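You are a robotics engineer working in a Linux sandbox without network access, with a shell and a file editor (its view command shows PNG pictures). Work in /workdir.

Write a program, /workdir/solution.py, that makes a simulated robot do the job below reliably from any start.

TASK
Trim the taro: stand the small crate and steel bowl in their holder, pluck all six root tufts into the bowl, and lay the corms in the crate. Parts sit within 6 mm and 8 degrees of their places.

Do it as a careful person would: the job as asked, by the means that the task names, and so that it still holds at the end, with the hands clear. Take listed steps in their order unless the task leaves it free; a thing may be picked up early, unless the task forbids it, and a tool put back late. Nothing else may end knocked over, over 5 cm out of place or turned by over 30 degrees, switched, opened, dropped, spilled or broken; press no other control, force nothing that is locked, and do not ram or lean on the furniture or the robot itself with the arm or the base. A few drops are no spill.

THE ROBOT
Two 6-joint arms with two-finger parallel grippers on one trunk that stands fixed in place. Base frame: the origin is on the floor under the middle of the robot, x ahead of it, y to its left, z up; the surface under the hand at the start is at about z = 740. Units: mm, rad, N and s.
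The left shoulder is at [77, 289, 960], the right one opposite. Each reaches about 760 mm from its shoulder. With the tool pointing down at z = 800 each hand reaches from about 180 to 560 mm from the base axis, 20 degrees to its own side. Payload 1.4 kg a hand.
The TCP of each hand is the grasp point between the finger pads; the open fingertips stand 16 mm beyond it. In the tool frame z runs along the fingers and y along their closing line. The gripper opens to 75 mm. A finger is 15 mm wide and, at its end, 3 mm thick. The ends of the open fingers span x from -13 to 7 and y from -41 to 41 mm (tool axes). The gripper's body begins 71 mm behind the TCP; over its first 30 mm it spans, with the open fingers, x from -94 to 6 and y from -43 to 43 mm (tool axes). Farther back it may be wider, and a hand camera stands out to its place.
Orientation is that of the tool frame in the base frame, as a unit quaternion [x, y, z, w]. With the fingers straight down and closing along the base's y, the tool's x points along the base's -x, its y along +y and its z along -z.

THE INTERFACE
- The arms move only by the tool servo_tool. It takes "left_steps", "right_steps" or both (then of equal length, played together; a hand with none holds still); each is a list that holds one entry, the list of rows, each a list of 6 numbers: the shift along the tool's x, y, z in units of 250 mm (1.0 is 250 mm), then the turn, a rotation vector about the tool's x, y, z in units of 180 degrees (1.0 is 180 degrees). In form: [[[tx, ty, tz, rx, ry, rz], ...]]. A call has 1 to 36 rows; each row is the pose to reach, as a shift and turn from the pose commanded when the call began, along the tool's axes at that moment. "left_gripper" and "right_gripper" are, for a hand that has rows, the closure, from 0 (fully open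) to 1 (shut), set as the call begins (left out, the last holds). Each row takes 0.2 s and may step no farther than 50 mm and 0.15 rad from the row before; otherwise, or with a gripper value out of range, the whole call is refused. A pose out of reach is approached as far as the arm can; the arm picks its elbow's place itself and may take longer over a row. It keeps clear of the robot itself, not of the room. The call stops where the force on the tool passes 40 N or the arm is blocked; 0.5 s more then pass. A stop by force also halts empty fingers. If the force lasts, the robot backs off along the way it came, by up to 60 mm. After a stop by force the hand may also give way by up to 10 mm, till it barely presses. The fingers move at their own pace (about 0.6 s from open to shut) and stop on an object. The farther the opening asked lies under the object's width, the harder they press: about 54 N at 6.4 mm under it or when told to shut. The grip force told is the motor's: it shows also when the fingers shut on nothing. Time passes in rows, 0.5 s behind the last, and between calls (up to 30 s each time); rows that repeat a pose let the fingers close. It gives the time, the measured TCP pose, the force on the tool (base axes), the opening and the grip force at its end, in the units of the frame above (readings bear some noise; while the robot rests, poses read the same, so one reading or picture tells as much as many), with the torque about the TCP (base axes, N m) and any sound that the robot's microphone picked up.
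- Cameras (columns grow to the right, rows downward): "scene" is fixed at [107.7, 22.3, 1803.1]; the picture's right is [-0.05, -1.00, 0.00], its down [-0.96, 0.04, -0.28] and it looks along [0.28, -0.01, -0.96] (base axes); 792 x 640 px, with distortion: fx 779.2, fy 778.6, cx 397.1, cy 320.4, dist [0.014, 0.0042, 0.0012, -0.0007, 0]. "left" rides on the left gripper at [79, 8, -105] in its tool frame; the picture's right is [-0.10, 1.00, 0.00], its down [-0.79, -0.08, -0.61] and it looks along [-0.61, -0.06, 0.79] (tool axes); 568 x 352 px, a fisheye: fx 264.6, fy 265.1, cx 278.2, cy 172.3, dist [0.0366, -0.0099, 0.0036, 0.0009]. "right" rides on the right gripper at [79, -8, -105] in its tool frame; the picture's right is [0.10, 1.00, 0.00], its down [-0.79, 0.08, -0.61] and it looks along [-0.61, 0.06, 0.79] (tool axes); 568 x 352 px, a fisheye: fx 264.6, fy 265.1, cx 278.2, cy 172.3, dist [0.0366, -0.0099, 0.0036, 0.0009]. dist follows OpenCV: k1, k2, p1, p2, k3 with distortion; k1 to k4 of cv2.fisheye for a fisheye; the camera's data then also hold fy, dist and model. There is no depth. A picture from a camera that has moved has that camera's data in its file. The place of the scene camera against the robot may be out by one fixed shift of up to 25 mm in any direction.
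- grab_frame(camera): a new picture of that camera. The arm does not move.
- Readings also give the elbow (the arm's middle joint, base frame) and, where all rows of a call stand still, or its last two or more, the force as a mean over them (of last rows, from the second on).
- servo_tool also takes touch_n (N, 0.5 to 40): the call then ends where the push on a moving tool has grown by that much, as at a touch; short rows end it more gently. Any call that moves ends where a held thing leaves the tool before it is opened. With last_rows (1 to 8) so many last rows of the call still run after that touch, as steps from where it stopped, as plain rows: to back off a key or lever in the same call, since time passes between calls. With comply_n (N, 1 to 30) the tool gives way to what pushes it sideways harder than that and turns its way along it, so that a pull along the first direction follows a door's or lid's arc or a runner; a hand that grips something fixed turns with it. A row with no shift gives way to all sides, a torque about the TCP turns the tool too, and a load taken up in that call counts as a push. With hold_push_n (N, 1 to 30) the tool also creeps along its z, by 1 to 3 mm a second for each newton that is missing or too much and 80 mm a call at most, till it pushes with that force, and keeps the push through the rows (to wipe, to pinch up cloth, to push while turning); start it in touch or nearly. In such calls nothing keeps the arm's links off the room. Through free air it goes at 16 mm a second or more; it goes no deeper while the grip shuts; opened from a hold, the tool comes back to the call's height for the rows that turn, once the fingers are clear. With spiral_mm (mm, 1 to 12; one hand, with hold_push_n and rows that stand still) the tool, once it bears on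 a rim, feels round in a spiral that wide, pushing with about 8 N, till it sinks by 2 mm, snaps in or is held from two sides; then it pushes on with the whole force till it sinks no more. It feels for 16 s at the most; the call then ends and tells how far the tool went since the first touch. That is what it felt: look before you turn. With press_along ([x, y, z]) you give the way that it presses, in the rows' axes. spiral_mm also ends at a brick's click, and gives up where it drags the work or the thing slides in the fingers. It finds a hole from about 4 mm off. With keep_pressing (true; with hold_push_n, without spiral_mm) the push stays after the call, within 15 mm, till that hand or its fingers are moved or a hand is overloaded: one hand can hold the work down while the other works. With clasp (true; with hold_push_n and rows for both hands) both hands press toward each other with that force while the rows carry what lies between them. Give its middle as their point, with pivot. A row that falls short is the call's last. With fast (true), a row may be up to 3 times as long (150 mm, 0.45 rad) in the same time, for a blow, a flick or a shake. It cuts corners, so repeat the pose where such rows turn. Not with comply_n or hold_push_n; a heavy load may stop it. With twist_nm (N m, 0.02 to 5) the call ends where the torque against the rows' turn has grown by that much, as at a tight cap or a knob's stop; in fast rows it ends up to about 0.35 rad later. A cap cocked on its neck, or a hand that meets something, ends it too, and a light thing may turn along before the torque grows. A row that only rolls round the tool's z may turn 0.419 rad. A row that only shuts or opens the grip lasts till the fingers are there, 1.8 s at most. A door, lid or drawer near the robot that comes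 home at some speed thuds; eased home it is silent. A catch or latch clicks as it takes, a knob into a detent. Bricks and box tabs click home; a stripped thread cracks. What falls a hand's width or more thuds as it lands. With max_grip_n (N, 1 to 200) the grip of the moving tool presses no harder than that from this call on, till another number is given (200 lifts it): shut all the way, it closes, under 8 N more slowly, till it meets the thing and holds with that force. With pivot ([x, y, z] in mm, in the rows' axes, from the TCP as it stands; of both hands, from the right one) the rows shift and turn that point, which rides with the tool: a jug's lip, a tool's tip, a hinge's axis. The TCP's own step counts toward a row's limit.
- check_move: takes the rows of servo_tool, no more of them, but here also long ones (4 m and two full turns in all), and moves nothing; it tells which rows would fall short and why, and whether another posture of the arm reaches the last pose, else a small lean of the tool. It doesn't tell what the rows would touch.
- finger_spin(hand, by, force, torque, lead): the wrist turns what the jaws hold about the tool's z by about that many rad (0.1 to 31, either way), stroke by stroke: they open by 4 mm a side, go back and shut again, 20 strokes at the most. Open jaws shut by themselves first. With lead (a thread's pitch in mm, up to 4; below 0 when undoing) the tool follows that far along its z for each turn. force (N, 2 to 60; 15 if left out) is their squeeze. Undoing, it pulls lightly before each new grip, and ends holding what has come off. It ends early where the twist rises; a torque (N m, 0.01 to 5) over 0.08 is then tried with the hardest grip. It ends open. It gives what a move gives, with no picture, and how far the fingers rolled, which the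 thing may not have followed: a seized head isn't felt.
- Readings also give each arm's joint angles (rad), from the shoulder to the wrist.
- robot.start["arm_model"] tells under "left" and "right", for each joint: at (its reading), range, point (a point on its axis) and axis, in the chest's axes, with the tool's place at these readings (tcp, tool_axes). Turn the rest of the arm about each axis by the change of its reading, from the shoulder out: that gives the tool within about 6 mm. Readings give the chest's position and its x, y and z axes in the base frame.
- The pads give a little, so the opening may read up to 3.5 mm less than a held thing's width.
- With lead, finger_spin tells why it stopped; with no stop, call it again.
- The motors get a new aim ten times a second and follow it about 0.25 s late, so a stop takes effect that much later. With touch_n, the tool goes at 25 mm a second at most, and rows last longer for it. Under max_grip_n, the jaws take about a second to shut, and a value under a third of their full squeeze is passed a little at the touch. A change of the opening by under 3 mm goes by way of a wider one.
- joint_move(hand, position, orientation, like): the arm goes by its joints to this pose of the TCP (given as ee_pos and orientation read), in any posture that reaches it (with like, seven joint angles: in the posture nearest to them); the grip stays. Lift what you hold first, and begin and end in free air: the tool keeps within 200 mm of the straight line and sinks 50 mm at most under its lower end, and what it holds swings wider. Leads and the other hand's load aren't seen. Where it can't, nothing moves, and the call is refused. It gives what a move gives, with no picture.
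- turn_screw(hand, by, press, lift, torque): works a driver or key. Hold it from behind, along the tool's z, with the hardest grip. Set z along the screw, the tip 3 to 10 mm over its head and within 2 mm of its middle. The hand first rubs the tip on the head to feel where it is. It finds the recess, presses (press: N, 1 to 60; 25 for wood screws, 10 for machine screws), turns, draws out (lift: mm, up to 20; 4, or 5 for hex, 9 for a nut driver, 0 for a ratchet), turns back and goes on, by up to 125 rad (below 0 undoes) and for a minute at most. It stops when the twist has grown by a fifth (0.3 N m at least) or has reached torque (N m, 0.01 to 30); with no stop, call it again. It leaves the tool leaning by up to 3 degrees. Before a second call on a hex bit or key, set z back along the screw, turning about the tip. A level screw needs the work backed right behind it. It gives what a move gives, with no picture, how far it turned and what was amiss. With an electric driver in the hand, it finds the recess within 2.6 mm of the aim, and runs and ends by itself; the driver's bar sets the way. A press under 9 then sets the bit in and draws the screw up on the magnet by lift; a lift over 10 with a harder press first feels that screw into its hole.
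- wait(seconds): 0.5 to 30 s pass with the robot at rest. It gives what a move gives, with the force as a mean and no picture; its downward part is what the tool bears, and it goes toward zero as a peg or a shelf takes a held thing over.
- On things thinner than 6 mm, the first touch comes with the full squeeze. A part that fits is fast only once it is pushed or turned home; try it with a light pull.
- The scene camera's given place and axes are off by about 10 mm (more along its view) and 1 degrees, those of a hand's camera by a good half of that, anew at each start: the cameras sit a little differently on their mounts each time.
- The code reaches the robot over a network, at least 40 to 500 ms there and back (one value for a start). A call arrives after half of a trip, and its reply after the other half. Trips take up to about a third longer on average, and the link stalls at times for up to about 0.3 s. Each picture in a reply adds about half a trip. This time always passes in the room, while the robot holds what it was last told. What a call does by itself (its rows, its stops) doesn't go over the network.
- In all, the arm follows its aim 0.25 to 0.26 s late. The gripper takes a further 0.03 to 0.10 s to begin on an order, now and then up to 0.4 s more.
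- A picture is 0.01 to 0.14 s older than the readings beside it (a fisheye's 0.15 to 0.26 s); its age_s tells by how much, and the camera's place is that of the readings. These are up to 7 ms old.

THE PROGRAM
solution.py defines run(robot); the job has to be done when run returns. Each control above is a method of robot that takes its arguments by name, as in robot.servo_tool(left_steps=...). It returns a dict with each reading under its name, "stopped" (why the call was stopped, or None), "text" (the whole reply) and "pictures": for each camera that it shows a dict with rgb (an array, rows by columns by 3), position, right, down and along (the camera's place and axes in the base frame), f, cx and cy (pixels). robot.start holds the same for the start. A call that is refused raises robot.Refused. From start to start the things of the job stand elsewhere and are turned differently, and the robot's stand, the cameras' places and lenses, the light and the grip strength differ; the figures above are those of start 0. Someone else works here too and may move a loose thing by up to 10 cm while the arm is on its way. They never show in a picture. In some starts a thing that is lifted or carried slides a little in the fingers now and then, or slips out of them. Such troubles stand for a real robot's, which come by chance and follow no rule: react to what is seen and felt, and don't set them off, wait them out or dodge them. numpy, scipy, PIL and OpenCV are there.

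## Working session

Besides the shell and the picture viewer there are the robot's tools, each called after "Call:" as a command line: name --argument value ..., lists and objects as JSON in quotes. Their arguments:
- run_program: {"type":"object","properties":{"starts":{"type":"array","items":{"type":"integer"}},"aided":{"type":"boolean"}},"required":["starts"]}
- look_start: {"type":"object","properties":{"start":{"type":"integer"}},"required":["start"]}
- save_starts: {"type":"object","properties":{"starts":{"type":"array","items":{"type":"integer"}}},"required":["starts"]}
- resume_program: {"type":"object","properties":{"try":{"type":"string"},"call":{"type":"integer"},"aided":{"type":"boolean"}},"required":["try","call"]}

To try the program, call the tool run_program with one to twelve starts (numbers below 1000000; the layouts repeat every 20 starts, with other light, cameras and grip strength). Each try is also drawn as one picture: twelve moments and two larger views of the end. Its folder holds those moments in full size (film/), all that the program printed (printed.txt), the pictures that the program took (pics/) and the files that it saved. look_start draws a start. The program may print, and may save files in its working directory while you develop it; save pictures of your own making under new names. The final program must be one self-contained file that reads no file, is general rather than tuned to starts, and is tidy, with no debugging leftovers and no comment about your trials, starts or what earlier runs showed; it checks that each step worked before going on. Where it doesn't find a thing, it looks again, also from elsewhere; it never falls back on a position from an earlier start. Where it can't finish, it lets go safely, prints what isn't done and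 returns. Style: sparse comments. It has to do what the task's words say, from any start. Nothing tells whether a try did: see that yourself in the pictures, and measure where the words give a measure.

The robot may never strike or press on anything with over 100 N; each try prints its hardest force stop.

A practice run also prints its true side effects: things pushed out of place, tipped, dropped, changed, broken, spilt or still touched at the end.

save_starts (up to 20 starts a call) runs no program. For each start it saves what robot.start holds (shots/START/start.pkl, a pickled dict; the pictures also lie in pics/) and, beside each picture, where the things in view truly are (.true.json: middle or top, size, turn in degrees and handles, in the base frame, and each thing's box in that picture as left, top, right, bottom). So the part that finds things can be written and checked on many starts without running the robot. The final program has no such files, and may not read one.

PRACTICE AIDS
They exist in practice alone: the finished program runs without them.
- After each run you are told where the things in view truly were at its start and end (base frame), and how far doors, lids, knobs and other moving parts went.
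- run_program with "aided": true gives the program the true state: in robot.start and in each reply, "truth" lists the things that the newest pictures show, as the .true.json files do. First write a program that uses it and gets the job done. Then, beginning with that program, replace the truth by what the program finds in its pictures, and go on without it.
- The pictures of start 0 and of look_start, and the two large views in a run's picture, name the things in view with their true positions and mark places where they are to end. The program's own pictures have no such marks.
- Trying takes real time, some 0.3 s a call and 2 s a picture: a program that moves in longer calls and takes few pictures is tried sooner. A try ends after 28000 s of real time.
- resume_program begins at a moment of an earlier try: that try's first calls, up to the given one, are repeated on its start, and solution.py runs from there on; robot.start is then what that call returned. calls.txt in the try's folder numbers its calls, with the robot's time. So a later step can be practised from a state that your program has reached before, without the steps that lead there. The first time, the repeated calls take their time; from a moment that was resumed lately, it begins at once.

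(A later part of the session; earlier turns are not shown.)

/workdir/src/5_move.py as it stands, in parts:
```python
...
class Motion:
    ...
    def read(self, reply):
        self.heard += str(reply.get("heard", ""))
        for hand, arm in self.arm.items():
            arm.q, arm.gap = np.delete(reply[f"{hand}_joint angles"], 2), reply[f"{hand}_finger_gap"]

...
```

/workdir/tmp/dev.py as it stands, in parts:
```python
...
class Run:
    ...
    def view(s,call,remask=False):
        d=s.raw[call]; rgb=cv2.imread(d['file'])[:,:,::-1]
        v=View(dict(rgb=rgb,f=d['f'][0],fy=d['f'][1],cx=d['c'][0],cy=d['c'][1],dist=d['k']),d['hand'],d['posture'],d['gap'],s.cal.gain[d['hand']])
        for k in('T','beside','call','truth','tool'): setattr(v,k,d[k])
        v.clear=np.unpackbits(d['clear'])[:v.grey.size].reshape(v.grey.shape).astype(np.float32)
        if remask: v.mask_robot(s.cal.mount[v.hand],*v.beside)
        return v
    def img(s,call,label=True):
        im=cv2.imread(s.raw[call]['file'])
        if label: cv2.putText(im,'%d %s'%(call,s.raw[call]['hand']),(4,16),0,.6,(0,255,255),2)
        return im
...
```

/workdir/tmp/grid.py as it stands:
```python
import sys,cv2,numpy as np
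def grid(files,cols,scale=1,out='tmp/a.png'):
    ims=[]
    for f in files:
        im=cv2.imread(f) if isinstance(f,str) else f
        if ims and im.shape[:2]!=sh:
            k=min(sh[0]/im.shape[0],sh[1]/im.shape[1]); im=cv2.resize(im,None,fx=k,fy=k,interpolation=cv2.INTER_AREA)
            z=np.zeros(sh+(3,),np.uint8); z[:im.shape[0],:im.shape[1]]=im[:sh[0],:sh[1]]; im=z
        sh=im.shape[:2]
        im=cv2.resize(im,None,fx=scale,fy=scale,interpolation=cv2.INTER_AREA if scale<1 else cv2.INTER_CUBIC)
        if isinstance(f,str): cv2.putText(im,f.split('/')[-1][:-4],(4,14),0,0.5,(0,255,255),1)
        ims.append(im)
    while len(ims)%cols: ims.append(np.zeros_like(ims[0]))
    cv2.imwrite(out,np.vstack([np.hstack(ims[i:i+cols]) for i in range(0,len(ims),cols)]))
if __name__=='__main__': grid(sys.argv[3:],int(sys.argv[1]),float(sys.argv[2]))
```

```bash
cd /workdir && cat src/5_move.py; cat tmp/dev.py
```

```text
# ---------------------------------------------------------------- moving

class Arm:
    """Joint readings q, the motors' aim, and the load with its pose `hold` in the tool's frame."""
    FRICTION = np.array([4.0, 7.0, 3.5, 5.0, 4.5, 5.0]) / 1000
    FRICTION_PER_NM = np.array([0.0, 0.7, 1.0, 4.0, 6.0, 6.0]) / 1000
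    STIFFNESS = np.array([80.0, 80.0, 80.0, 10.0, 10.0, 10.0])
    DROOP = np.array([0.0, 0.0, -3.0, 0.0, 0.0, 0.0]) / 1000

    def __init__(self, hand):
        self.hand, self.q, self.aim, self.gap = hand, None, None, OPEN
        self.carry(None)

    def carry(self, load, hold=None):
        self.load, self.hold, self.held_gap, self.weight = load, hold, self.gap, load.weight if load else 0.0

    def burden(self, q):
        return self.weight * levers(self.hand, q, 6, self.hold[:3, 3]) if self.load else 0.0

    def sag(self, q):
        """How far the aim must lie from the posture q to bear the load."""
        return self.DROOP - self.burden(q) / self.STIFFNESS

    def friction(self, q):
        return self.FRICTION + self.FRICTION_PER_NM * np.abs(gravity_torque(self.hand, q) + self.burden(q))

    @property
    def lead(self):
        """The part of the aim that bears on the joints' friction."""
        return self.aim - self.q - self.sag(self.q)

    @property
    def posture(self):
        return self.q, np.tanh((self.aim - self.q) / 0.002), gravity_torque(self.hand, self.q)

    def spheres(self, gap=None):
        tool = gripper_spheres(self.hand, self.gap if gap is None else gap)
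        return np.vstack([tool, moved(self.hold, self.load.spheres)]) if self.load else tool


class Motion:
    """Moves the arms to true poses, making up for their offsets and their friction."""

    def __init__(self, robot):
        self.robot, self.cal, self.plan = robot, Calibration(), Planner()
        self.arm = {hand: Arm(hand) for hand in SIDE}
        self.heard, self.calibrated = "", False
        self.read(robot.start)
        for arm in self.arm.values():
            arm.aim = arm.q.copy()

    def read(self, reply):
        self.heard += str(reply.get("heard", ""))
        for hand, arm in self.arm.items():
            arm.q, arm.gap = np.delete(reply[f"{hand}_joint angles"], 2), reply[f"{hand}_finger_gap"]

    def tool(self, hand):
        return self.cal.tool(hand, self.arm[hand].posture)

    def joints(self, hand):
        return ik(hand, self.tool(hand))[0]

    def held(self, hand):
        return self.tool(hand) @ self.arm[hand].hold

    def beside(self, hand, load=True):
        """The spheres of the other arm."""
        arm = self.arm[OTHER[hand]]
        return arm_spheres(arm.hand, self.joints(arm.hand), arm.spheres() if load else gripper_spheres(arm.hand, arm.gap))

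    def servo(self, aims, **options):
        """Plays rows of joint aims; raises a Setback where an arm is stopped or loses its load."""
        count = len(next(iter(aims.values())))
        for part in np.array_split(np.arange(count), (count + 35) // 36):
            steps = {}
            for hand, rows in aims.items():
                d = untwist(inv(fk(hand, self.arm[hand].aim)) @ fk(hand, rows[part]))
                steps[f"{hand}_steps"] = [(d / np.repeat([250, np.pi], 3)).tolist()]
            try:
                reply = self.robot.servo_tool(**steps, **options)
            except self.robot.Refused as refusal:
                raise Setback(f"a move was refused: {refusal}") from refusal
            self.read(reply)
            trouble = reply["stopped"] or next((key for key in reply if "out of reach" in key), None)
            for hand, rows in aims.items():
                self.arm[hand].aim = self.arm[hand].q.copy() if trouble else rows[part[-1]]
            for arm in self.arm.values():
                if arm.load and arm.gap < 0.45 * arm.held_gap:
                    trouble = f"the {arm.load.name} slipped from the {arm.hand} hand"
                    arm.carry(None)
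            if trouble:
                raise Setback(trouble)

    def aims_along(self, hand, legs):
        """Aims for legs of true joint angles that begin where the arm stands."""
        arm, path = self.arm[hand], np.vstack(legs)
        first = arm.q + arm.sag(arm.q) - self.joints(hand)
        last = self.cal.offset(hand, path[-1]) + arm.sag(path[-1])
        gone = np.r_[0, np.cumsum(norm(np.diff(path, axis=0)) + 1e-9)]
        path = path + first + np.outer(gone / gone[-1], last - first)
        aims, lead, friction = [arm.aim], arm.lead, arm.friction(path[-1])
        for step, q in zip(np.diff(path, axis=0), path[1:]):
            lead = np.clip(lead + 8 * step, -friction, friction)
            aims.append(q + lead)
        aims, ends = np.clip(aims, Q_LOW + 0.003, Q_HIGH - 0.003), np.cumsum([len(leg) for leg in legs])
        return [aims[max(a - 1, 0):b] for a, b in zip(np.r_[0, ends], ends)]

    @staticmethod
    def paced(hand, aims, step):
        """Rows along a path of aims that go `step` mm at most, and gather and lose speed gently."""
        T = fk(hand, aims)
        d = untwist(inv(T[:-1]) @ T[1:])
        turned = np.maximum(norm(d[:, 3:]), np.abs(np.diff(aims, axis=0)).max(1))
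        effort = np.r_[0, np.cumsum(np.maximum(norm(d[:, :3]) / step, turned / min(0.135, step / 150)) + 1e-9)]
        for count in itertools.count(2):
            middles = np.arange(count) + 0.5
            speed = np.minimum(1, min(0.8, 13 / step) * np.minimum(middles, count - middles))
            if speed.sum() >= effort[-1]:
                at = np.cumsum(speed) / speed.sum() * effort[-1]
                return list(np.column_stack([np.interp(at, effort, a) for a in aims.T]))

    def follow(self, ways, step, rest=0, **options):
        """Moves each hand along its legs, and then rests for some rows."""
        rows = {hand: sum((self.paced(hand, aims, step) for aims in self.aims_along(hand, legs)), [])
                for hand, legs in ways.items()}
        count = max(len(r) for r in rows.values()) + rest
        self.servo({hand: np.array(r + r[-1:] * (count - len(r))) for hand, r in rows.items()}, **options)

    def go(self, hand, T, gap=None, margin=20.0, rest=0):
        """Takes a free way to the pose T, and sets the opening on the way."""
        arm = self.arm[hand]
        tool = arm.spheres(None if gap is None else max(gap, arm.gap))
        legs = self.plan.route(hand, self.joints(hand), ik(hand, T)[0], tool, self.beside(hand), margin)
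        self.follow({hand: legs}, 32 if arm.load else 45, rest, **({} if gap is None else {f"{hand}_gripper": 1 - gap / OPEN}))

    def slide(self, goals, step=14.0, rest=0):
        """Moves each hand straight to its pose."""
        self.follow({hand: [ik(hand, line(self.tool(hand), T))[0]] for hand, T in goals.items()}, step, rest)

    def settle(self, hand, T, tolerance=1.5, point=np.eye(4), lever=60.0):
        """Corrects the hand's pose till a point that rides with it is as at T; gives what is left of the error."""
        arm, weights = self.arm[hand], np.repeat([1, lever], 3)
        for attempt in range(5):
            miss = untwist(inv(self.tool(hand) @ point) @ T @ point) * weights
            if norm(miss) < tolerance + 0.25 * attempt or attempt == 4:
                return norm(miss[:3])
            J = (untwist(inv(fk(hand, arm.q) @ point) @ fk(hand, arm.q + 1e-4 * np.eye(6)) @ point) * weights / 1e-4).T
            options, friction = [], arm.friction(arm.q)
            for free in itertools.product((0, 1), repeat=6):
                A = J * free
                step = np.linalg.solve(A.T @ A + 1200 * np.eye(6), A.T @ miss)
                reversals = norm(J.T) * friction @ (step * arm.lead < 0)
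                options.append((norm(miss - J @ step) + 0.08 * reversals + 0.03 * sum(free), step))
            step = min(options, key=lambda o: o[0])[1]
            step = step / max(1, np.abs(step).max() / 0.04)
            slack = np.sign(step) * np.clip(0.85 * friction - np.sign(step) * arm.lead, 0, 2 * friction)
            aim = np.clip(arm.aim + step + slack, Q_LOW + 0.003, Q_HIGH - 0.003)
            self.servo({hand: arm.aim + np.outer([0.55, 0.9, 1, 1], aim - arm.aim)})

    def grip(self, hand, gap):
        """Sets the opening and gives the one that is reached."""
        self.servo({hand: self.arm[hand].aim[None]}, **{f"{hand}_gripper": 1 - np.clip(gap, 0, OPEN) / OPEN})
        return self.arm[hand].gap

    def snap(self, hand, mask_other=True):
        arm = self.arm[hand]
        picture = self.robot.grab_frame(camera=hand)["pictures"][hand]
        view = View(picture, hand, arm.posture, arm.gap, self.cal.gain[hand])
        view.T = self.cal.camera(hand, arm.posture)
        view.beside = self.beside(hand, load=False) if mask_other else (np.zeros((0, 3)), np.zeros(0))
        view.mask_robot(self.cal.mount[hand], *view.beside)
        return view

    def viewpoints(self, hand, target, distances, rolls, above=0.2):
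        """Tool poses whose camera has a point somewhat above its picture's middle, and the lines from there to the camera."""
        swing, tilt, roll, distance = combos(np.linspace(-0.9, 0.9, 5), np.linspace(-0.45, 1.2, 12), rolls, distances)
        T = pointing(np.zeros(3), bearing(hand, target) + swing, tilt, roll)
        camera = T @ self.cal.mount[hand]
        out = -distance[:, None] * (camera[:, :3, :3] @ unit([0, -above, 1]))
        T[:, :3, 3] = target + out - camera[:, :3, 3]
        return T, out

    def look(self, hand, points, distance, apart=None, steepness=2.0):
        """A view of some points from about that distance, steep and from another side than the point `apart`."""
        points, arm = np.atleast_2d(points), self.arm[hand]
        target = points.mean(0)
        T, out = self.viewpoints(hand, target, distance * np.array([1, 1.2, 1.45, 1.75, 2.1]), np.linspace(-1.8, 1.8, 9), 0.36)
        cost = 0.3 * norm(ik(hand, T)[0] - self.joints(hand)) + 3 * norm(out) / distance + 4 * steepness * (1 - unit(out)[:, 2]) ** 2
        cost += 8 * hidden(apply(inv(T @ self.cal.mount[hand]), points)).mean(1)
        if apart is not None:
            cost += 25 * np.maximum(unit(out) @ unit(apart - target) - 0.82, 0)
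        cost = self.plan.rate(hand, [(T, arm.spheres(OPEN) + [0, 0, 0, 15])], cost, other=self.beside(hand))
        self.go(hand, T[cheapest(cost, "look from")], rest=2 * (arm.gap > OPEN - 3))
        if arm.gap <= OPEN - 3:
            self.grip(hand, OPEN)
        return self.snap(hand)

    @staticmethod
    def overhead(hand, azimuth):
        """A high pose near the shoulder; the azimuth counts outward."""
        azimuth = azimuth * SIDE[hand]
        return pointing(shoulder(hand) + [215 * np.cos(azimuth), 215 * np.sin(azimuth), 25], azimuth, -0.05)

    def park(self, hand, gap=None):
        if norm((self.overhead(hand, 0.5) - self.tool(hand))[:3, 3]) > 40:
            self.go(hand, self.overhead(hand, 0.5), gap)

    def sweep(self):
        """Views of the whole table, from both hands."""
        views = []
        self.park("right")
        for hand in SIDE:
            for azimuth in (-0.9, -0.2, 0.5):
                self.go(hand, self.overhead(hand, azimuth), OPEN, rest=2)
                views.append(self.snap(hand))
        return views

    def tour(self, hand, target):
        """Views of a point from postures that differ widely."""
        T, out = self.viewpoints(hand, target, (260, 330, 400), np.linspace(-1.7, 1.7, 7))
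        cost = self.plan.rate(hand, [(T, self.arm[hand].spheres() + [0, 0, 0, 15])],
                              np.where(unit(out)[:, 2] > 0.55, 0, np.inf), other=self.beside(hand), enough=len(T))
        q, chosen, views = ik(hand, T)[0] * [2, 2, 2, 1.5, 2, 1], [cheapest(cost, "see the holder from")], []
        while len(chosen) < 6:
            chosen.append(np.argmin(0.15 * cost - cdist(q, q[chosen]).min(1)))
        for i in sorted(chosen, key=lambda i: q[i, 5]):
            self.go(hand, T[i], rest=2)
            views.append(self.snap(hand))
        self.park(hand)
        return views

    def calibrate(self):
        """Finds the holder, learns the arms' errors from views of it, and gives these views."""
        cal = self.cal = Calibration()
        views = self.sweep()
        if not cal.find_holder(views):
            views += [self.look(hand, np.array([520, 0, TABLE_Z]), 330) for hand in SIDE]
            if not cal.find_holder(views):
                raise Setback("the holder is not in sight")
        self.plan.things[1:] = [Holder(cal.holder()), Card(cal.holder() @ shift(70, 0, 0), 750)]
        views = self.tour("left", cal.holder()[:3, 3]) + self.tour("right", cal.holder()[:3, 3]) + views
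        if not cal.learn(views):
            raise Setback("the views of the holder do not agree")
        self.plan.of_kind(Holder)[0].T, self.plan.floor = cal.holder(), TABLE_Z
        for hand in SIDE:
            self.plan.offset[hand] = cal.offset(hand, np.array([0.3, 0.7, 1.4, 0.7, 1.5, 0.0]))
        self.calibrated = True
        return views
import pickle,sys,json,glob,time,os
for f in sorted(glob.glob('/workdir/src/[1-8]_*.py')): exec(compile(open(f).read(),f,'exec'))
sys.path.insert(0,'/workdir/tmp')
from grid import grid
np.set_printoptions(precision=2,suppress=True,linewidth=200)
class Run:
    def __init__(s,run):
        s.dir=run=run if '/' in run else '/workdir/runs/'+run; s.D=D=pickle.load(open(run+'/log.pkl','rb')); s.log=D['log']
        s.cal=Calibration(); vars(s.cal).update(D['cal'])
        files=sorted((f for f in glob.glob(run+'/pics/*.png') if 'scene' not in f and '/000_' not in f),key=lambda f:int(os.path.basename(f).split('_')[0]))
        s.raw={d['call']:dict(d,file=f) for d,f in zip(D['views'],files)}; s.calls=list(s.raw)
        t0=D['start'].get('truth')
        if t0:
            c=[t['centre'] for t in t0 if t['name']=='taro corm' and t['size'][0]==65]
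            if c: s.W=s.cal.holder()@inv(shift(c[0][0]+170,c[0][1]-42,740))
    def view(s,call,remask=False):
        d=s.raw[call]; rgb=cv2.imread(d['file'])[:,:,::-1]
        v=View(dict(rgb=rgb,f=d['f'][0],fy=d['f'][1],cx=d['c'][0],cy=d['c'][1],dist=d['k']),d['hand'],d['posture'],d['gap'],s.cal.gain[d['hand']])
        for k in('T','beside','call','truth','tool'): setattr(v,k,d[k])
        v.clear=np.unpackbits(d['clear'])[:v.grey.size].reshape(v.grey.shape).astype(np.float32)
        if remask: v.mask_robot(s.cal.mount[v.hand],*v.beside)
        return v
    def img(s,call,label=True):
        im=cv2.imread(s.raw[call]['file'])
        if label: cv2.putText(im,'%d %s'%(call,s.raw[call]['hand']),(4,16),0,.6,(0,255,255),2)
        return im
    def truth(s,v,name): return [dict(t,p=apply(s.W,t['centre']),a=np.radians(t['yaw'])+heading(s.W)) for t in v.truth if t['name']==name]
def dot(im,uv,c=(0,0,255),r=2):
    for u in np.atleast_2d(uv):
        if np.abs(u).max()<5000: cv2.circle(im,(int(round(u[0]*16)),int(round(u[1]*16))),int(r*16),c,1 if r>2 else -1,cv2.LINE_AA,4)
```

```bash
cd /workdir && awk -F'[][ ]' '$2>=30 && $2<=175' runs/010_start8/dev.txt | cut -c1-200 | grep -v "^\[[0-9 ]*\] *servo" | head -120
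```

```text
[40 103s] fingers left 0.57 [-2.45  2.46 -0.65]
[40 103s] fingers right 0.66 [-3.14  5.01  1.63]
[40 103s] learnt share 0.97 [array([ 0.04,  0.76, -0.72]), array([-0.37,  1.09,  0.34])]
[40 103s]   vessel crate share 0.75 [580.43 362.91 739.91]
[40 103s]   vessel bowl share 0.96 [ 755.86 -477.44  739.79]
[40 103s] survey [('crate', [580.0, 363.0, 740.0], False, 0), ('bowl', [756.0, -477.0, 740.0], False, 0), ('corm', [522.0, 159.0, 760.0], True, False), ('corm', [456.0, -34.0, 760.0], True, False), ('
[40 103s] SEAT crate
[40 103s]   wall grip crate cost 3.7 True lean 46
[42 125s]   refit crate 1 share 1.00 [ 5.94 -0.43 -0.99]
[42 125s]     truth err crate [ 1.1  1.1 -0.6] yaw -0 tilt 0
[42 125s]   wall grip crate cost 3.7 True lean 46
[44 130s]   refit crate 1 share 0.73 [-1.32 -1.05 -0.38]
[44 130s]   refit crate 2 share 0.91 [ 0.08  0.28 -0.16]
[44 130s]     truth err crate [ 1.3  1.4 -0.7] yaw -0 tilt 0
[48 138s]     settle 2.3 -> 1.1 in 3
[49 139s]   shut left crate 5.8
[53 153s]     settle 4.8 -> 2.7 in 2
[56 157s]   hover share 0.66 change [-0.15 -0.65 -2.6  -1.48 -0.22  0.19] off [-1.97 -1.92 -4.7  -1.72  0.25 -0.23]
[56 157s]     truth err crate [ 0.9  1.9 -1.1] yaw -0 tilt 4
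[57 160s]   way [ 6.66  6.66 14.39] [13.    5.96 21.52  2.98 -4.5   0.33]
[58 162s]   way [-6.34 -6.34 13.39] [-1.37 -0.03 14.27  3.65 -3.93  0.62]
[59 164s]   way [-4. -4. -1.] [-1.76 -1.72  1.81  0.12 -0.39  0.3 ]
[60 166s]   down [-1.2  -1.97  0.06 -0.03 -0.1   0.02]
[67 180s]   seated? share 0.92 [-2.85 -2.94  1.25] lean 3.2 askew 0.2
[67 180s]     truth err crate [1.2 0.3 0.7] yaw -0 tilt 0
[67 180s] SETBACK the crate does not sit in its place
[80 209s]   vessel crate share 0.94 [619.5    4.58 743.48]
[80 209s]   vessel bowl share 0.92 [ 752.74 -473.07  739.88]
[80 209s] survey [('crate', [620.0, 5.0, 743.0], False, 0), ('bowl', [753.0, -473.0, 740.0], False, 0), ('corm', [520.0, 161.0, 760.0], False, False), ('corm', [453.0, -34.0, 759.0], True, False), ('c
[80 209s] SEAT crate
[80 209s]   wall grip crate cost 3.8 True lean 43
[82 217s]   refit crate 1 share 0.97 [ 0.37 -2.29 -3.1 ]
[82 217s]     truth err crate [ 0.7 -0.4 -3.1] yaw -0 tilt 0
[82 217s]   wall grip crate cost 4.1 True lean 46
[84 222s]   refit crate 1 share 0.25 [-0.86 -6.41  0.12]
[84 222s] SETBACK the crate is not where it was
[98 253s]   vessel crate share 0.94 [618.95   3.93 743.32]
[98 253s]   vessel bowl share 0.98 [ 759.42 -479.32  740.09]
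[98 253s] survey [('crate', [619.0, 4.0, 743.0], False, 0), ('bowl', [759.0, -479.0, 740.0], False, 0), ('corm', [521.0, 161.0, 760.0], False, False), ('corm', [427.0, 49.0, 760.0], False, False), ('c
[98 253s] SEAT crate
[98 253s]   wall grip crate cost 4.3 True lean 54
[100 259s]   refit crate 1 share 0.93 [ 5.4   0.24 -1.63]
[100 259s]     truth err crate [ 5.6  2.  -1.8] yaw -1 tilt 0
[100 259s]   wall grip crate cost 4.0 True lean 44
[102 262s]   refit crate 1 share 0.66 [ 3.44  0.67 -0.2 ]
[102 262s]   refit crate 2 share 0.81 [0.   0.42 0.11]
[102 262s]     truth err crate [ 5.6  2.4 -1.7] yaw -0 tilt 0
[103 265s]     settle 1.1 -> 1.1 in 0
[104 266s]   shut left crate 5.8
[107 272s]     settle 2.8 -> 1.9 in 1
[110 276s]   hover share 0.69 change [-4.01 -1.06 -1.51 -1.45 -1.43 -0.52] off [-3.66  0.19 -0.7  -1.37 -1.48 -0.25]
[110 276s]     truth err crate [ 1.9  1.7 -2.8] yaw -1 tilt 3
[111 279s]   way [-6.66 -6.66 14.39] [-6.78 -5.34 14.76 -3.73  3.28  0.15]
[112 281s]   way [ 6.34  6.34 13.39] [ 6.76  5.08 15.41 -3.7   3.37  0.15]
[113 284s]   way [ 4.  4. -1.] [10.51  2.2   5.29 -1.09 -1.08  0.03]
[114 286s]   down [ 6.09  0.35  2.96 -1.09 -1.01  0.96]
[121 299s]   seated? share 0.88 [9.15 0.52 1.81] lean 2.7 askew 1.6
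[121 299s]     truth err crate [ 2.5  1.1 -3.7] yaw -0 tilt 3
[121 299s] SETBACK the crate does not sit in its place
[134 325s]   vessel crate share 0.94 [625.7    6.58 746.88]
[134 325s]   vessel bowl share 0.99 [ 755.14 -475.28  739.86]
[134 325s] survey [('crate', [626.0, 7.0, 747.0], False, 0), ('bowl', [755.0, -475.0, 740.0], False, 0), ('corm', [520.0, 161.0, 760.0], False, False), ('corm', [453.0, -35.0, 759.0], True, False), ('
[134 325s] SEAT crate
[134 325s]   wall grip crate cost 4.4 True lean 36
[136 334s]   refit crate 1 share 0.96 [ 4.46 -2.4  -0.5 ]
[136 334s]     truth err crate [ 1.  -1.4 -2.2] yaw -0 tilt 3
[136 334s]   wall grip crate cost 3.9 True lean 49
[138 340s]   refit crate 1 share 0.80 [-0.14  2.12  1.28]
[138 340s]   refit crate 2 share 0.85 [-0.68  2.13  1.34]
[138 340s]     truth err crate [ 0.5  0.8 -0.8] yaw -0 tilt 3
[141 345s]     settle 2.9 -> 0.8 in 1
[142 346s]   shut left crate 5.8
[145 352s]     settle 7.3 -> 3.0 in 1
[148 356s]   hover share 0.91 change [-0.74 -1.23 -0.92 -0.41 -0.4   0.03] off [ 2.33  1.15  0.59 -0.95 -0.81  0.42]
[148 356s]     truth err crate [ 0.2  0.4 -0.7] yaw -0 tilt 5
[149 359s]   way [ 6.66 -6.66 14.39] [ 8.4  -5.93 15.63 -3.67 -3.78  0.12]
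[150 361s]   way [-6.34  6.34 13.39] [-3.72  2.74 15.61 -3.72 -4.05 -0.1 ]
[151 363s]   way [-4.  4. -1.] [-1.89  3.56  1.18 -0.33 -0.35  0.19]
[152 365s]   down [ 0.5  -0.7  -1.26 -0.48 -0.07  0.09]
[159 379s]   seated? share 0.95 [ 1.66 -0.22 -0.94] lean 0.7 askew 0.1
[159 379s]     truth err crate [ 1.   1.1 -1.4] yaw 0 tilt 0
[159 379s] SEAT bowl
[160 383s]   wall grip bowl cost 3.1 True lean 49
[162 388s]   refit bowl 1 share 0.59 [ 2.26 -2.87  0.28]
[162 388s]     truth err bowl [-0.1  2.6  0.6] yaw -50 tilt 0
[162 388s]   wall grip bowl cost 3.3 True lean 59
[164 395s]   refit bowl 1 share 0.26 [10.82 -1.05  0.69]
[164 395s] SETBACK the bowl is not where it was
```

```bash
cd /workdir && cat src/2_view.py
```

```text
# ---------------------------------------------------------------- pictures

def nominal_mount(hand):
    s = SIDE[hand]
    right, along = unit([-0.098 * s, 0.995, 0.0]), unit([-0.608, -0.06 * s, 0.7915])
    down = unit(np.cross(along, right))
    return pose([79, 8 * s, -105], np.column_stack([np.cross(down, along), down, along]))


def hidden(P):
    """Which points, given in a hand camera's frame, lie outside its picture or behind the open fingers."""
    u, v = np.moveaxis(unit(P[..., :2]) * np.arctan2(norm(P[..., :2]), P[..., 2])[..., None], -1, 0)
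    return (np.abs(u) > 0.85) | (v < -0.6) | (v > 0.3) | ((v > -0.19) & (np.abs(u) > 0.2))


def sample(image, uv):
    flat = np.asarray(uv, np.float32).reshape(-1, 2)
    padded = np.pad(flat, ((0, -len(flat) % 512 + 512), (0, 0))).reshape(-1, 512, 2)
    return cv2.remap(image, padded, None, cv2.INTER_LINEAR).ravel()[:len(flat)].reshape(uv.shape[:-1])


def blur(image, sigma):
    return cv2.GaussianBlur(np.asarray(image, np.float32), (0, 0), sigma)


class View:
    """A picture of a hand's fisheye camera; T is the camera's pose."""

    def __init__(self, picture, hand, posture, gap, gain):
        self.hand, self.posture, self.gap = hand, posture, gap
        self.rgb = np.ascontiguousarray(picture["rgb"])
        self.f = np.array([picture["f"], picture.get("fy", picture["f"])], float)
        self.c = np.array([picture["cx"], picture["cy"]], float)
        self.k = np.asarray(picture["dist"], float)
        self.T = np.eye(4)
        self.clear = np.ones(self.rgb.shape[:2], np.float32)
        self.develop(gain)

    def develop(self, gain):
        red, green, blue = cv2.split(blur(self.rgb * gain, 0.7))
        self.blue, self.grey, self.chroma = blue, (red + green + blue) / 3, blue - red
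        self.blueness = self.chroma / (blue + red + 20)
        self.lip = self.chroma - self.grey
        self.brown = ((self.blueness < -0.12) & (red > 1.08 * green) & (red < 2.2 * green)).astype(np.float32)

    @cached_property
    def roots(self):
        """From 0 to 1, how much each pixel looks like a tuft: brownish and full of fine detail."""
        light, disc = np.log(blur(self.rgb[..., :2].mean(-1), 0.5) + 12), cv2.getStructuringElement(cv2.MORPH_ELLIPSE, (5, 5))
        detail = blur(cv2.morphologyEx(light, cv2.MORPH_CLOSE, disc) - cv2.morphologyEx(light, cv2.MORPH_OPEN, disc), 1.0)
        return np.clip((detail - 0.06) / 0.12, 0, 1) * np.clip(8 * blur(self.brown, 3.0), 0, 1)

    def pixels(self, P):
        r = np.hypot(P[..., 0], P[..., 1]) + 1e-9
        t = np.arctan2(r, P[..., 2])
        s, k = np.minimum(t * t, 2.0), self.k
        t = t * (1 + s * (k[0] + s * (k[1] + s * (k[2] + s * k[3]))))
        return P[..., :2] * (t / r)[..., None] * self.f + self.c

    def project(self, P):
        return self.pixels((np.asarray(P, float) - self.eye) @ self.T[:3, :3])

    def rays(self, uv):
        want = (np.asarray(uv, float) - self.c) / self.f
        m = want
        for _ in range(5):
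            t = norm(m)[..., None] + 1e-9
            d = np.concatenate([m * np.sin(t) / t, np.cos(t)], -1)
            m = m + want - (self.pixels(d) - self.c) / self.f
        return d @ self.T[:3, :3].T

    def on_plane(self, uv, z):
        d = self.rays(uv)
        return self.eye + d * ((z - self.eye[2]) / np.minimum(d[..., 2], -1e-3))[..., None]

    @property
    def eye(self):
        return self.T[:3, 3]

    def scale(self, p):
        """Pixels per millimetre at a point."""
        return self.f[0] / norm(np.asarray(p) - self.eye)

    def shows(self, p, radius):
        """Share of a ball that the picture shows."""
        a = np.linspace(0, 2 * np.pi, 12, endpoint=False)
        ring = np.c_[np.cos(a), np.sin(a)] * radius * self.scale(p)
        return sample(self.clear, self.project(p) + np.vstack([ring, ring / 2])).mean()

    def mask_robot(self, mount, centres, radii):
        """Marks the lens's rim, the own gripper and the given spheres as hidden."""
        rows, columns = np.indices(self.grey.shape)
        clear = (np.hypot(columns - self.c[0], rows - self.c[1]) < 1.1 * self.f[0]).astype(np.uint8)
        body = np.column_stack(combos([-94, 8], np.linspace(-45, 45, 7), [-66, -110]))
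        slices = [f for z in ((16, 3), (3, -13), (-13, -32), (-32, -45, -58, -68)) for f in finger_points(self.gap, z)]
        for part in slices + [body]:
            uv = self.pixels(apply(inv(mount), part)).round().astype(np.int32)
            cv2.fillConvexPoly(clear, cv2.convexHull(uv), 0)
        for uv, r, d in zip(self.project(centres), radii + 5, norm(centres - self.eye)):
            if d > r and np.abs(uv).max() < 900:
                cv2.circle(clear, (int(uv[0]), int(uv[1])), int(1.1 * self.f[0] * np.arcsin(r / d)), 0, -1)
        self.clear = cv2.erode(clear, np.ones((5, 5), np.uint8)).astype(np.float32)


def steel_on_table(view, side):
    inner = (side(view.blueness, -2) + side(view.blueness, -3)) / 2
    outer = (side(view.blueness, 2) + side(view.blueness, 3)) / 2
    fits = (np.abs(inner) < 0.16) & (outer - inner > 0.15) & (outer > 0.12) & (side(view.grey, -3) > 70)
    return view.chroma, 8, fits & (side(view.clear, -3) * side(view.clear, 3) > 0.99)


def finger_on_light(view, side):
    inner, outer = side(view.blue, -2), side(view.blue, 3)
    return view.blue, 15, (inner < 115) & (outer > 115) & (outer - inner > 50)


def find_edges(view, uv, normals, reach, kind):
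    """Searches along normals for edges of a kind; gives their offsets in pixels and where it found one."""
    steps = np.arange(-reach - 4, reach + 5)
    at = uv[:, None] + steps[None, :, None] * normals[:, None]
    profiles = {}

    def side(image, offset):
        if id(image) not in profiles:
            profiles[id(image)] = sample(image, at)
        return profiles[id(image)][:, 4 + offset:len(steps) - 4 + offset]

    signal, least, fits = kind(view, side)
    slope = {o: side(signal, o + 1) - side(signal, o - 1) for o in range(-2, 3)}
    peak = fits & (slope[0] >= slope[-1]) & (slope[0] >= slope[1])
    score = np.where(peak, slope[0] * (1 - 0.3 * np.abs(steps[4:-4]) / reach), 0)
    rows, best = np.arange(len(uv)), score.argmax(1)
    weights = np.maximum([slope[o][rows, best] for o in slope], 0) + 1e-6
    return steps[best + 4] + np.arange(-2, 3) @ weights / weights.sum(0), score[rows, best] > least


def match_outline(view, T, outline, reach, kind):
    """Model points (placed by T in the camera's frame) that have an edge near, with those edges."""
    P, along, outward = outline
    uv = view.pixels(apply(T, P))
    normals = unit(view.pixels(apply(T, P + along)) - uv)[:, ::-1] * [-1, 1]
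    normals *= np.sign(((view.pixels(apply(T, P + outward)) - uv) * normals).sum(1))[:, None]
    offsets, found = find_edges(view, uv, normals, reach, kind)
    return P[found], (uv + offsets[:, None] * normals)[found], normals[found], (sample(view.clear, uv) > 0.5).sum()


def fit_outline(views, place, outline, kind, cov, reaches, grain=lambda view: 1.0):
    """Fits x (a small shift and turn, and the edges' bias) to the edges in some views.

    place(view, x) is the model's pose in the camera's frame, outline(view, T) its edge points,
    and grain(view) the pixels in one unit of the reaches and the bias.
    Gives x, the share of the outline that lies on edges, and the weighted equations [J | r].
    """
    x, prior = np.zeros(7), np.linalg.inv(cov)
    nudges = np.diag([0.1, 0.1, 0.1, 1e-3, 1e-3, 1e-3, 0.1])
    for reach in reaches:
        matches = [match_outline(v, place(v, x), outline(v, place(v, x)), int(np.ceil(reach * grain(v))), kind) for v in views]

        def misfit(x):
            return np.concatenate([((v.pixels(apply(place(v, x), P)) - edges) * normals).sum(1) / grain(v) + x[6]
                                   for v, (P, edges, normals, _) in zip(views, matches)])

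        for tolerance in np.array([1.0, 0.7, 0.5, 0.5]) * max(reach / 3, 0.8):
            r = misfit(x)
            J = np.column_stack([(misfit(x + d) - r) / d.max() for d in nudges])
            w = 1 / (1 + (r / tolerance) ** 2) / (2.5 * tolerance)
            A = J * w[:, None]
            x = x - np.linalg.solve(A.T @ A + prior, A.T @ (r * w) + prior @ x)
    r = misfit(x)
    return x, (np.abs(r) < 1.5).sum() / max(sum(m[3] for m in matches), 30), np.c_[A, r * w]


def spread(shift_mm, turn_rad, bias=0.4):
    return np.diag(np.r_[np.broadcast_to(shift_mm, 3), np.broadcast_to(turn_rad, 3), bias] ** 2)


def segment(a, b, outward, spacing=5.0):
    a, b = np.asarray(a, float), np.asarray(b, float)
    P = np.linspace(a, b, int(norm(b - a) / spacing) + 2)[1:-1]
    return np.array([P, np.tile(unit(b - a), (len(P), 1)), np.tile(outward, (len(P), 1))])


def box_outline(size, eye):
    """Silhouette of a box that stands on its origin."""
    middle, parts = UP * size[2] / 2, [np.zeros((3, 0, 3))]
    for i, j, k in ((0, 1, 2), (1, 2, 0), (2, 0, 1)):
        for a, b in itertools.product(np.outer([-1, 1], np.eye(3)[i]), np.outer([-1, 1], np.eye(3)[j])):
            edge, half = middle + (a + b) * size / 2, np.eye(3)[k] * size / 2
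            if ((eye - edge) @ a) * ((eye - edge) @ b) < 0:
                parts.append(segment(edge - half, edge + half, unit(a + b)))
    return np.concatenate(parts, 1)


def finger_outline(view, _):
    parts = []
    for s in (-1, 1):
        z = np.arange(13, -43, -3.0)
        front, back, thick = finger_edges(z)
        draft = np.interp(-z, [-5, 10, 25, 45], [0, 0.7, 1.65, 2.25])
        for P, outward in ((np.c_[front, s * (view.gap / 2 + thick), z], s), (np.c_[back, s * (view.gap / 2 + draft), z], -s)):
            if outward == s or view.gap > 20:
                parts.append([P, unit(np.gradient(P, axis=0)), np.tile([0, outward, 0], (len(P), 1))])
        parts.append(np.tile(np.array([[7.5, s * (view.gap / 2 + 0.8), 16], [0, 1, 0], [1, 0, 0]])[:, None], (1, 3, 1)))
    return np.concatenate(parts, 1)


class Plan:
    """Maps of the table, seen from above and merged over several views."""
    CELL = 5.0

    def __init__(self, views):
        self.views, self.sights = views, {}
        self.x, self.y = np.meshgrid(np.arange(130, 1000, self.CELL), np.arange(-850, 850, self.CELL), indexing="ij")

    def layer(self, z, feature, known=lambda view: view.clear):
        """Mean of a feature on the plane at height z, steep views counting most; zero where none shows it."""
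        total, weight = 0.0, 0.02
        for view in self.views:
            if (view, z) not in self.sights:
                P = np.dstack([self.x, self.y, np.full_like(self.x, z)])
                self.sights[view, z] = view.project(P).astype(np.float32), ((view.eye[2] - z) / norm(P - view.eye)).clip(0, 1) ** 3
            uv, steep = self.sights[view, z]
            w = sample(known(view), uv) * steep
            total, weight = total + w * sample(np.asarray(feature(view), np.float32), uv), weight + w
        return (total / weight).astype(np.float32)

    def score(self, layer, points, yaw):
        """Mean of a layer over a pattern of points, for each place of the pattern."""
        cells = (apply(rz(yaw), points)[:, :2] / self.CELL).round().astype(int)
        r = np.abs(cells).max()
        kernel = np.zeros((2 * r + 1, 2 * r + 1), np.float32)
        np.add.at(kernel, tuple((cells + r).T), 1 / len(cells))
        return cv2.filter2D(layer, -1, kernel, borderType=cv2.BORDER_CONSTANT)

    def best(self, terms, yaws, allowed=True):
        """Pose on the table with the highest mean score over terms of (layer, points)."""
        found = []
        for yaw in yaws:
            score = np.where(allowed, sum(self.score(*term, yaw) for term in terms) / len(terms), -1)
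            cell = np.unravel_index(score.argmax(), score.shape)
            found.append((score[cell], shift(self.x[cell], self.y[cell], TABLE_Z) @ rz(yaw)))
        return max(found, key=lambda f: f[0])


def rectangle(size, grow=0.0, z=0.0):
    a, b = size[0] / 2 + grow, size[1] / 2 + grow
    corners = [[a, b, z], [-a, b, z], [-a, -b, z], [a, -b, z]]
    return np.vstack([np.linspace(p, q, int(norm(np.subtract(q, p)) / 7), endpoint=False)
                      for p, q in zip(corners, corners[1:] + corners[:1])])


def circle(radius, z=0.0, count=48):
    a = np.linspace(0, 2 * np.pi, count, endpoint=False)
    return np.c_[radius * np.cos(a), radius * np.sin(a), np.full(count, z)]


def is_table(view):
    return (view.blueness > 0.13) & (view.blue > 60)


def is_steel(view):
    return (np.abs(view.blueness + 0.02) < 0.14) & (view.grey > 60)


def signed(mask):
    return 2.0 * mask - 1


# ---------------------------------------------------------------- calibration

class Calibration:
    """Learns from views of the holder where it stands and how each arm differs from its readings.

    An arm's terms: its base's pose, joint offsets, camera mount, backlash, sag and edge bias.
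    """
    MEAN = np.r_[np.zeros(18), -0.0028, np.full(5, -0.0008), 0, 0.001, 0.001, 0.009, 0.012, 0, 0]
    SIGMA = np.r_[[10] * 3, [0.02] * 3, [0.05] * 6, [2.5] * 3, [0.006] * 3, [0.0007] * 6,
                  0.001, 0.001, 0.003, 0.005, 0.005, 0.005, 0.4]
    TERMS = {"left": slice(3, 34), "right": slice(34, 65)}
    NOISE = spread(0.7, 0.0018, 0.1)

    def __init__(self):
        self.mean = np.r_[np.zeros(3), self.MEAN, self.MEAN]
        self.sigma = np.r_[30, 30, 0.1, self.SIGMA, self.SIGMA]
        self.x, self.cov = self.mean.copy(), np.diag(self.sigma ** 2)
        self.mount = {hand: nominal_mount(hand) for hand in SIDE}
        self.gain = {hand: np.ones(3) for hand in SIDE}
        self.holder_guess, self.table_edge, self.sightings = None, None, []

    def holder(self, x=None):
        x = self.x if x is None else x
        return self.holder_guess @ shift(x[0], x[1], 0) @ rz(x[2])

    def camera(self, hand, posture, x=None):
        p = (self.x if x is None else x)[self.TERMS[hand]]
        q, push, torque = posture
        base = shift(shoulder(hand)) @ twist(p[:6]) @ shift(-shoulder(hand))
        return base @ fk(hand, q + p[6:12] + p[18:24] * push + p[24:30] * torque) @ self.mount[hand] @ twist(p[12:18])

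    def tool(self, hand, posture):
        return self.camera(hand, posture) @ inv(self.mount[hand])

    def offset(self, hand, q, push=0.0):
        """What the joints must read beyond q for the tool to truly stand at fk(q)."""
        offset, torque = np.zeros(6), gravity_torque(hand, q)
        T = goal = fk(hand, q)
        for _ in range(4):
            T = T @ inv(self.tool(hand, (ik(hand, T)[0], push, torque))) @ goal
            offset = ik(hand, T)[0] - q
        return offset

    def fit_fingers(self, hand, views):
        """Sets the camera's place on the hand from where it sees the fingers."""
        fits = []
        for view in views:
            view.clear.fill(1)
        for start in nominal_mount(hand) @ shift(*combos([-8, 0, 8], [-8, 0, 8], [-12, 0, 12])):
            x, share, _ = fit_outline(views, lambda v, x: inv(start @ twist(x)), finger_outline, finger_on_light,
                                      spread([4, 4, 8], 0.009, 0.3), (22, 14, 8, 5, 3, 3))
            fits.append((share, start @ twist(x)))
        self.mount[hand] = max(fits, key=lambda fit: fit[0])[1]
        note('fingers',hand,'%.2f'%max(f[0] for f in fits),untwist(inv(nominal_mount(hand))@self.mount[hand])[:3]) #dev
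        for view in views:
            view.mask_robot(self.mount[hand], *view.beside)

    def find_holder(self, views):
        plan = Plan(views)
        steel = plan.layer(TABLE_Z, lambda v: 1.0 * is_steel(v) - is_table(v))
        inside = np.vstack([rectangle(PLATE, -g) for g in (20, 40, 60)])
        score, T = plan.best([(steel, inside), (-steel, rectangle(PLATE, 20))], np.radians(np.arange(-30, 31, 3)))
        if score > 0.4:
            self.holder_guess = T
        return score > 0.4

    def balance(self, hand, views):
        """Sets the camera's colours so that the holder looks grey."""
        colours = []
        for view in views:
            uv = view.project(apply(self.holder(), rectangle(PLATE, -55)))
            steel = sample(view.clear * is_steel(view), uv) > 0.9
            colours += list(np.column_stack([sample(c, uv) for c in cv2.split(blur(view.rgb, 1))])[steel])
        if len(colours) > 30:
            self.gain[hand] = 1 / np.median(colours / np.mean(colours, 1, keepdims=True), 0)
        for view in views:
            view.develop(self.gain[hand])

    def landmarks(self, _, T):
        parts = [box_outline(PLATE, inv(T)[:3, 3])]
        if self.table_edge is not None:
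            parts.append(segment(*self.table_edge, [1.0, 0, 0], 12.0))
        return np.concatenate(parts, 1)

    def find_table_edge(self, views):
        """Adds the table's near edge, where its steel trim meets the top, to the landmarks."""
        points = []
        for view in views:
            T = inv(view.T) @ self.holder()
            for x in range(-340, -170, 40):
                edges = match_outline(view, T, segment([x, -500, 0], [x, 500, 0], [1.0, 0, 0], 20), 25, steel_on_table)[1]
                points.append(apply(inv(self.holder()), view.on_plane(edges, TABLE_Z)))
        x, y, _ = np.vstack(points).T
        near = np.abs(x - np.median(x)) < 10
        if near.sum() > 100:
            a, b = least_squares(lambda p: p[0] + p[1] * y[near] - x[near], [np.median(x), 0], loss="cauchy", f_scale=0.5).x
            self.table_edge = [a - 550 * b, -550, 0], [a + 550 * b, 550, 0]

    def deviation(self, hand, posture, seen, x):
        T = inv(seen) @ inv(self.holder(x)) @ self.camera(hand, posture, x)
        return np.r_[untwist(T), x[self.TERMS[hand]][-1]]

    def linearise(self, hand, posture, seen):
        at, J = self.deviation(hand, posture, seen, self.x), np.zeros((7, len(self.x)))
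        for i in [0, 1, 2, *range(len(self.x))[self.TERMS[hand]]]:
            step = np.eye(len(self.x))[i] * 1e-4
            J[:, i] = (self.deviation(hand, posture, seen, self.x + step) - at) / 1e-4
        return J, at - J @ self.x

    def locate(self, view, learn=True):
        """Sets the view's pose from its posture and the landmarks in it."""
        hand = view.hand
        guess = inv(self.holder()) @ self.camera(hand, view.posture)
        J, _ = self.linearise(hand, view.posture, guess)
        cov = J @ self.cov @ J.T + self.NOISE * 2
        blur_px = np.sqrt(np.trace(cov[3:6, 3:6])) * view.f[0] + np.sqrt(np.trace(cov[:3, :3]))
        reaches = [r for r in (36, 24, 14, 8) if r < 2.5 * blur_px] + [5, 3, 3]
        x, share, equations = fit_outline([view], lambda v, x: inv(guess @ twist(x)), self.landmarks,
                                          steel_on_table, cov, reaches)
        view.T = self.holder() @ guess @ twist(x)
        if learn and len(equations) > 40:
            R = np.linalg.qr(equations, mode="r")[:7]
            A, c = R[:, :7], R[:, 7] - R[:, 6] * x[6]
            white = np.linalg.inv(np.linalg.cholesky(np.eye(7) + A @ self.NOISE @ A.T))
            self.sightings.append({"at": (hand, view.posture, guess @ twist(x)), "A": white @ A, "c": white @ c})
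            self.solve()
        return share

    def solve(self):
        for _ in range(3):
            H = np.diag(self.sigma ** -2.0)
            g = H @ self.mean
            for s in self.sightings:
                if "J" not in s or len(self.sightings) <= 16:
                    J, at = self.linearise(*s["at"])
                    s["J"], s["r"] = s["A"] @ J, s["A"] @ at + s["c"]
                misfit = ((s["J"] @ self.x + s["r"]) ** 2).sum()
                w = 1 / (1 + misfit / 40) if s.setdefault("rounds", 0) else 1.0
                s["rounds"] += 1
                H, g = H + w * s["J"].T @ s["J"], g - w * s["J"].T @ s["r"]
            self.cov = np.linalg.inv(H)
            self.x = self.cov @ g

    def learn(self, views):
        """Learns from the first views and fixes the holder's place; False if the views do not agree."""
        for hand in SIDE:
            own = [view for view in views if view.hand == hand]
            self.fit_fingers(hand, own)
            self.balance(hand, own)
        for view in views:
            self.locate(view)
        shares = [self.locate(view, learn=False) for view in views]
        self.find_table_edge(views)
        self.mean[:3], self.sigma[:3] = self.x[:3], [0.01, 0.01, 1e-4]
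        note('learnt share %.2f'%np.median(shares),[self.x[t][12:15] for t in self.TERMS.values()]) #dev
        return np.median(shares) > 0.3 and all(norm(self.x[terms][12:15]) < 5.5 for terms in self.TERMS.values())
```

```bash
cd /workdir && cat > tmp/s8.py <<'E'
exec(open('/workdir/tmp/dev.py').read())
note=lambda *a:None
R=Run('010_start8'); print([c for c in R.calls if c<180])
ims=[]
for c in [c for c in R.calls if 60<c<=67]+[84,162,164]+[c for c in R.calls if 114<c<=121][:1]:
    v=R.view(c); im=R.img(c); im[v.clear<0.5]//=2
    for name,kind in(('small crate',Crate),('steel bowl',Bowl)):
        pass
    print(c,[ (t['name'],np.round(t['centre'])) for t in v.truth if 'crate' in t['name'] or 'bowl' in t['name']])
    ims.append(im)
grid(ims,2,1.3)
E
python tmp/s8.py
```

```text
[4, 6, 8, 10, 12, 14, 16, 18, 20, 22, 24, 26, 29, 31, 33, 35, 37, 39, 42, 44, 55, 56, 63, 66, 70, 72, 74, 76, 78, 80, 82, 84, 88, 90, 92, 94, 96, 98, 100, 102, 109, 110, 117, 120, 124, 126, 128, 130, 132, 134, 136, 138, 147, 148, 155, 158, 162, 164, 168, 170, 172, 174, 176, 178]
63 [('small crate', array([618.,   7., 781.])), ('steel bowl', array([ 753., -477.,  771.]))]
66 [('small crate', array([618.,   7., 781.])), ('steel bowl', array([ 753., -477.,  771.]))]
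84 [('small crate', array([618.,   7., 781.])), ('steel bowl', array([ 753., -477.,  771.]))]
162 [('small crate', array([621.,   9., 781.])), ('steel bowl', array([ 753., -477.,  771.]))]
164 [('small crate', array([621.,   9., 781.])), ('steel bowl', array([ 753., -477.,  771.]))]
117 [('small crate', array([625.,  10., 786.])), ('steel bowl', array([ 753., -477.,  771.]))]
```

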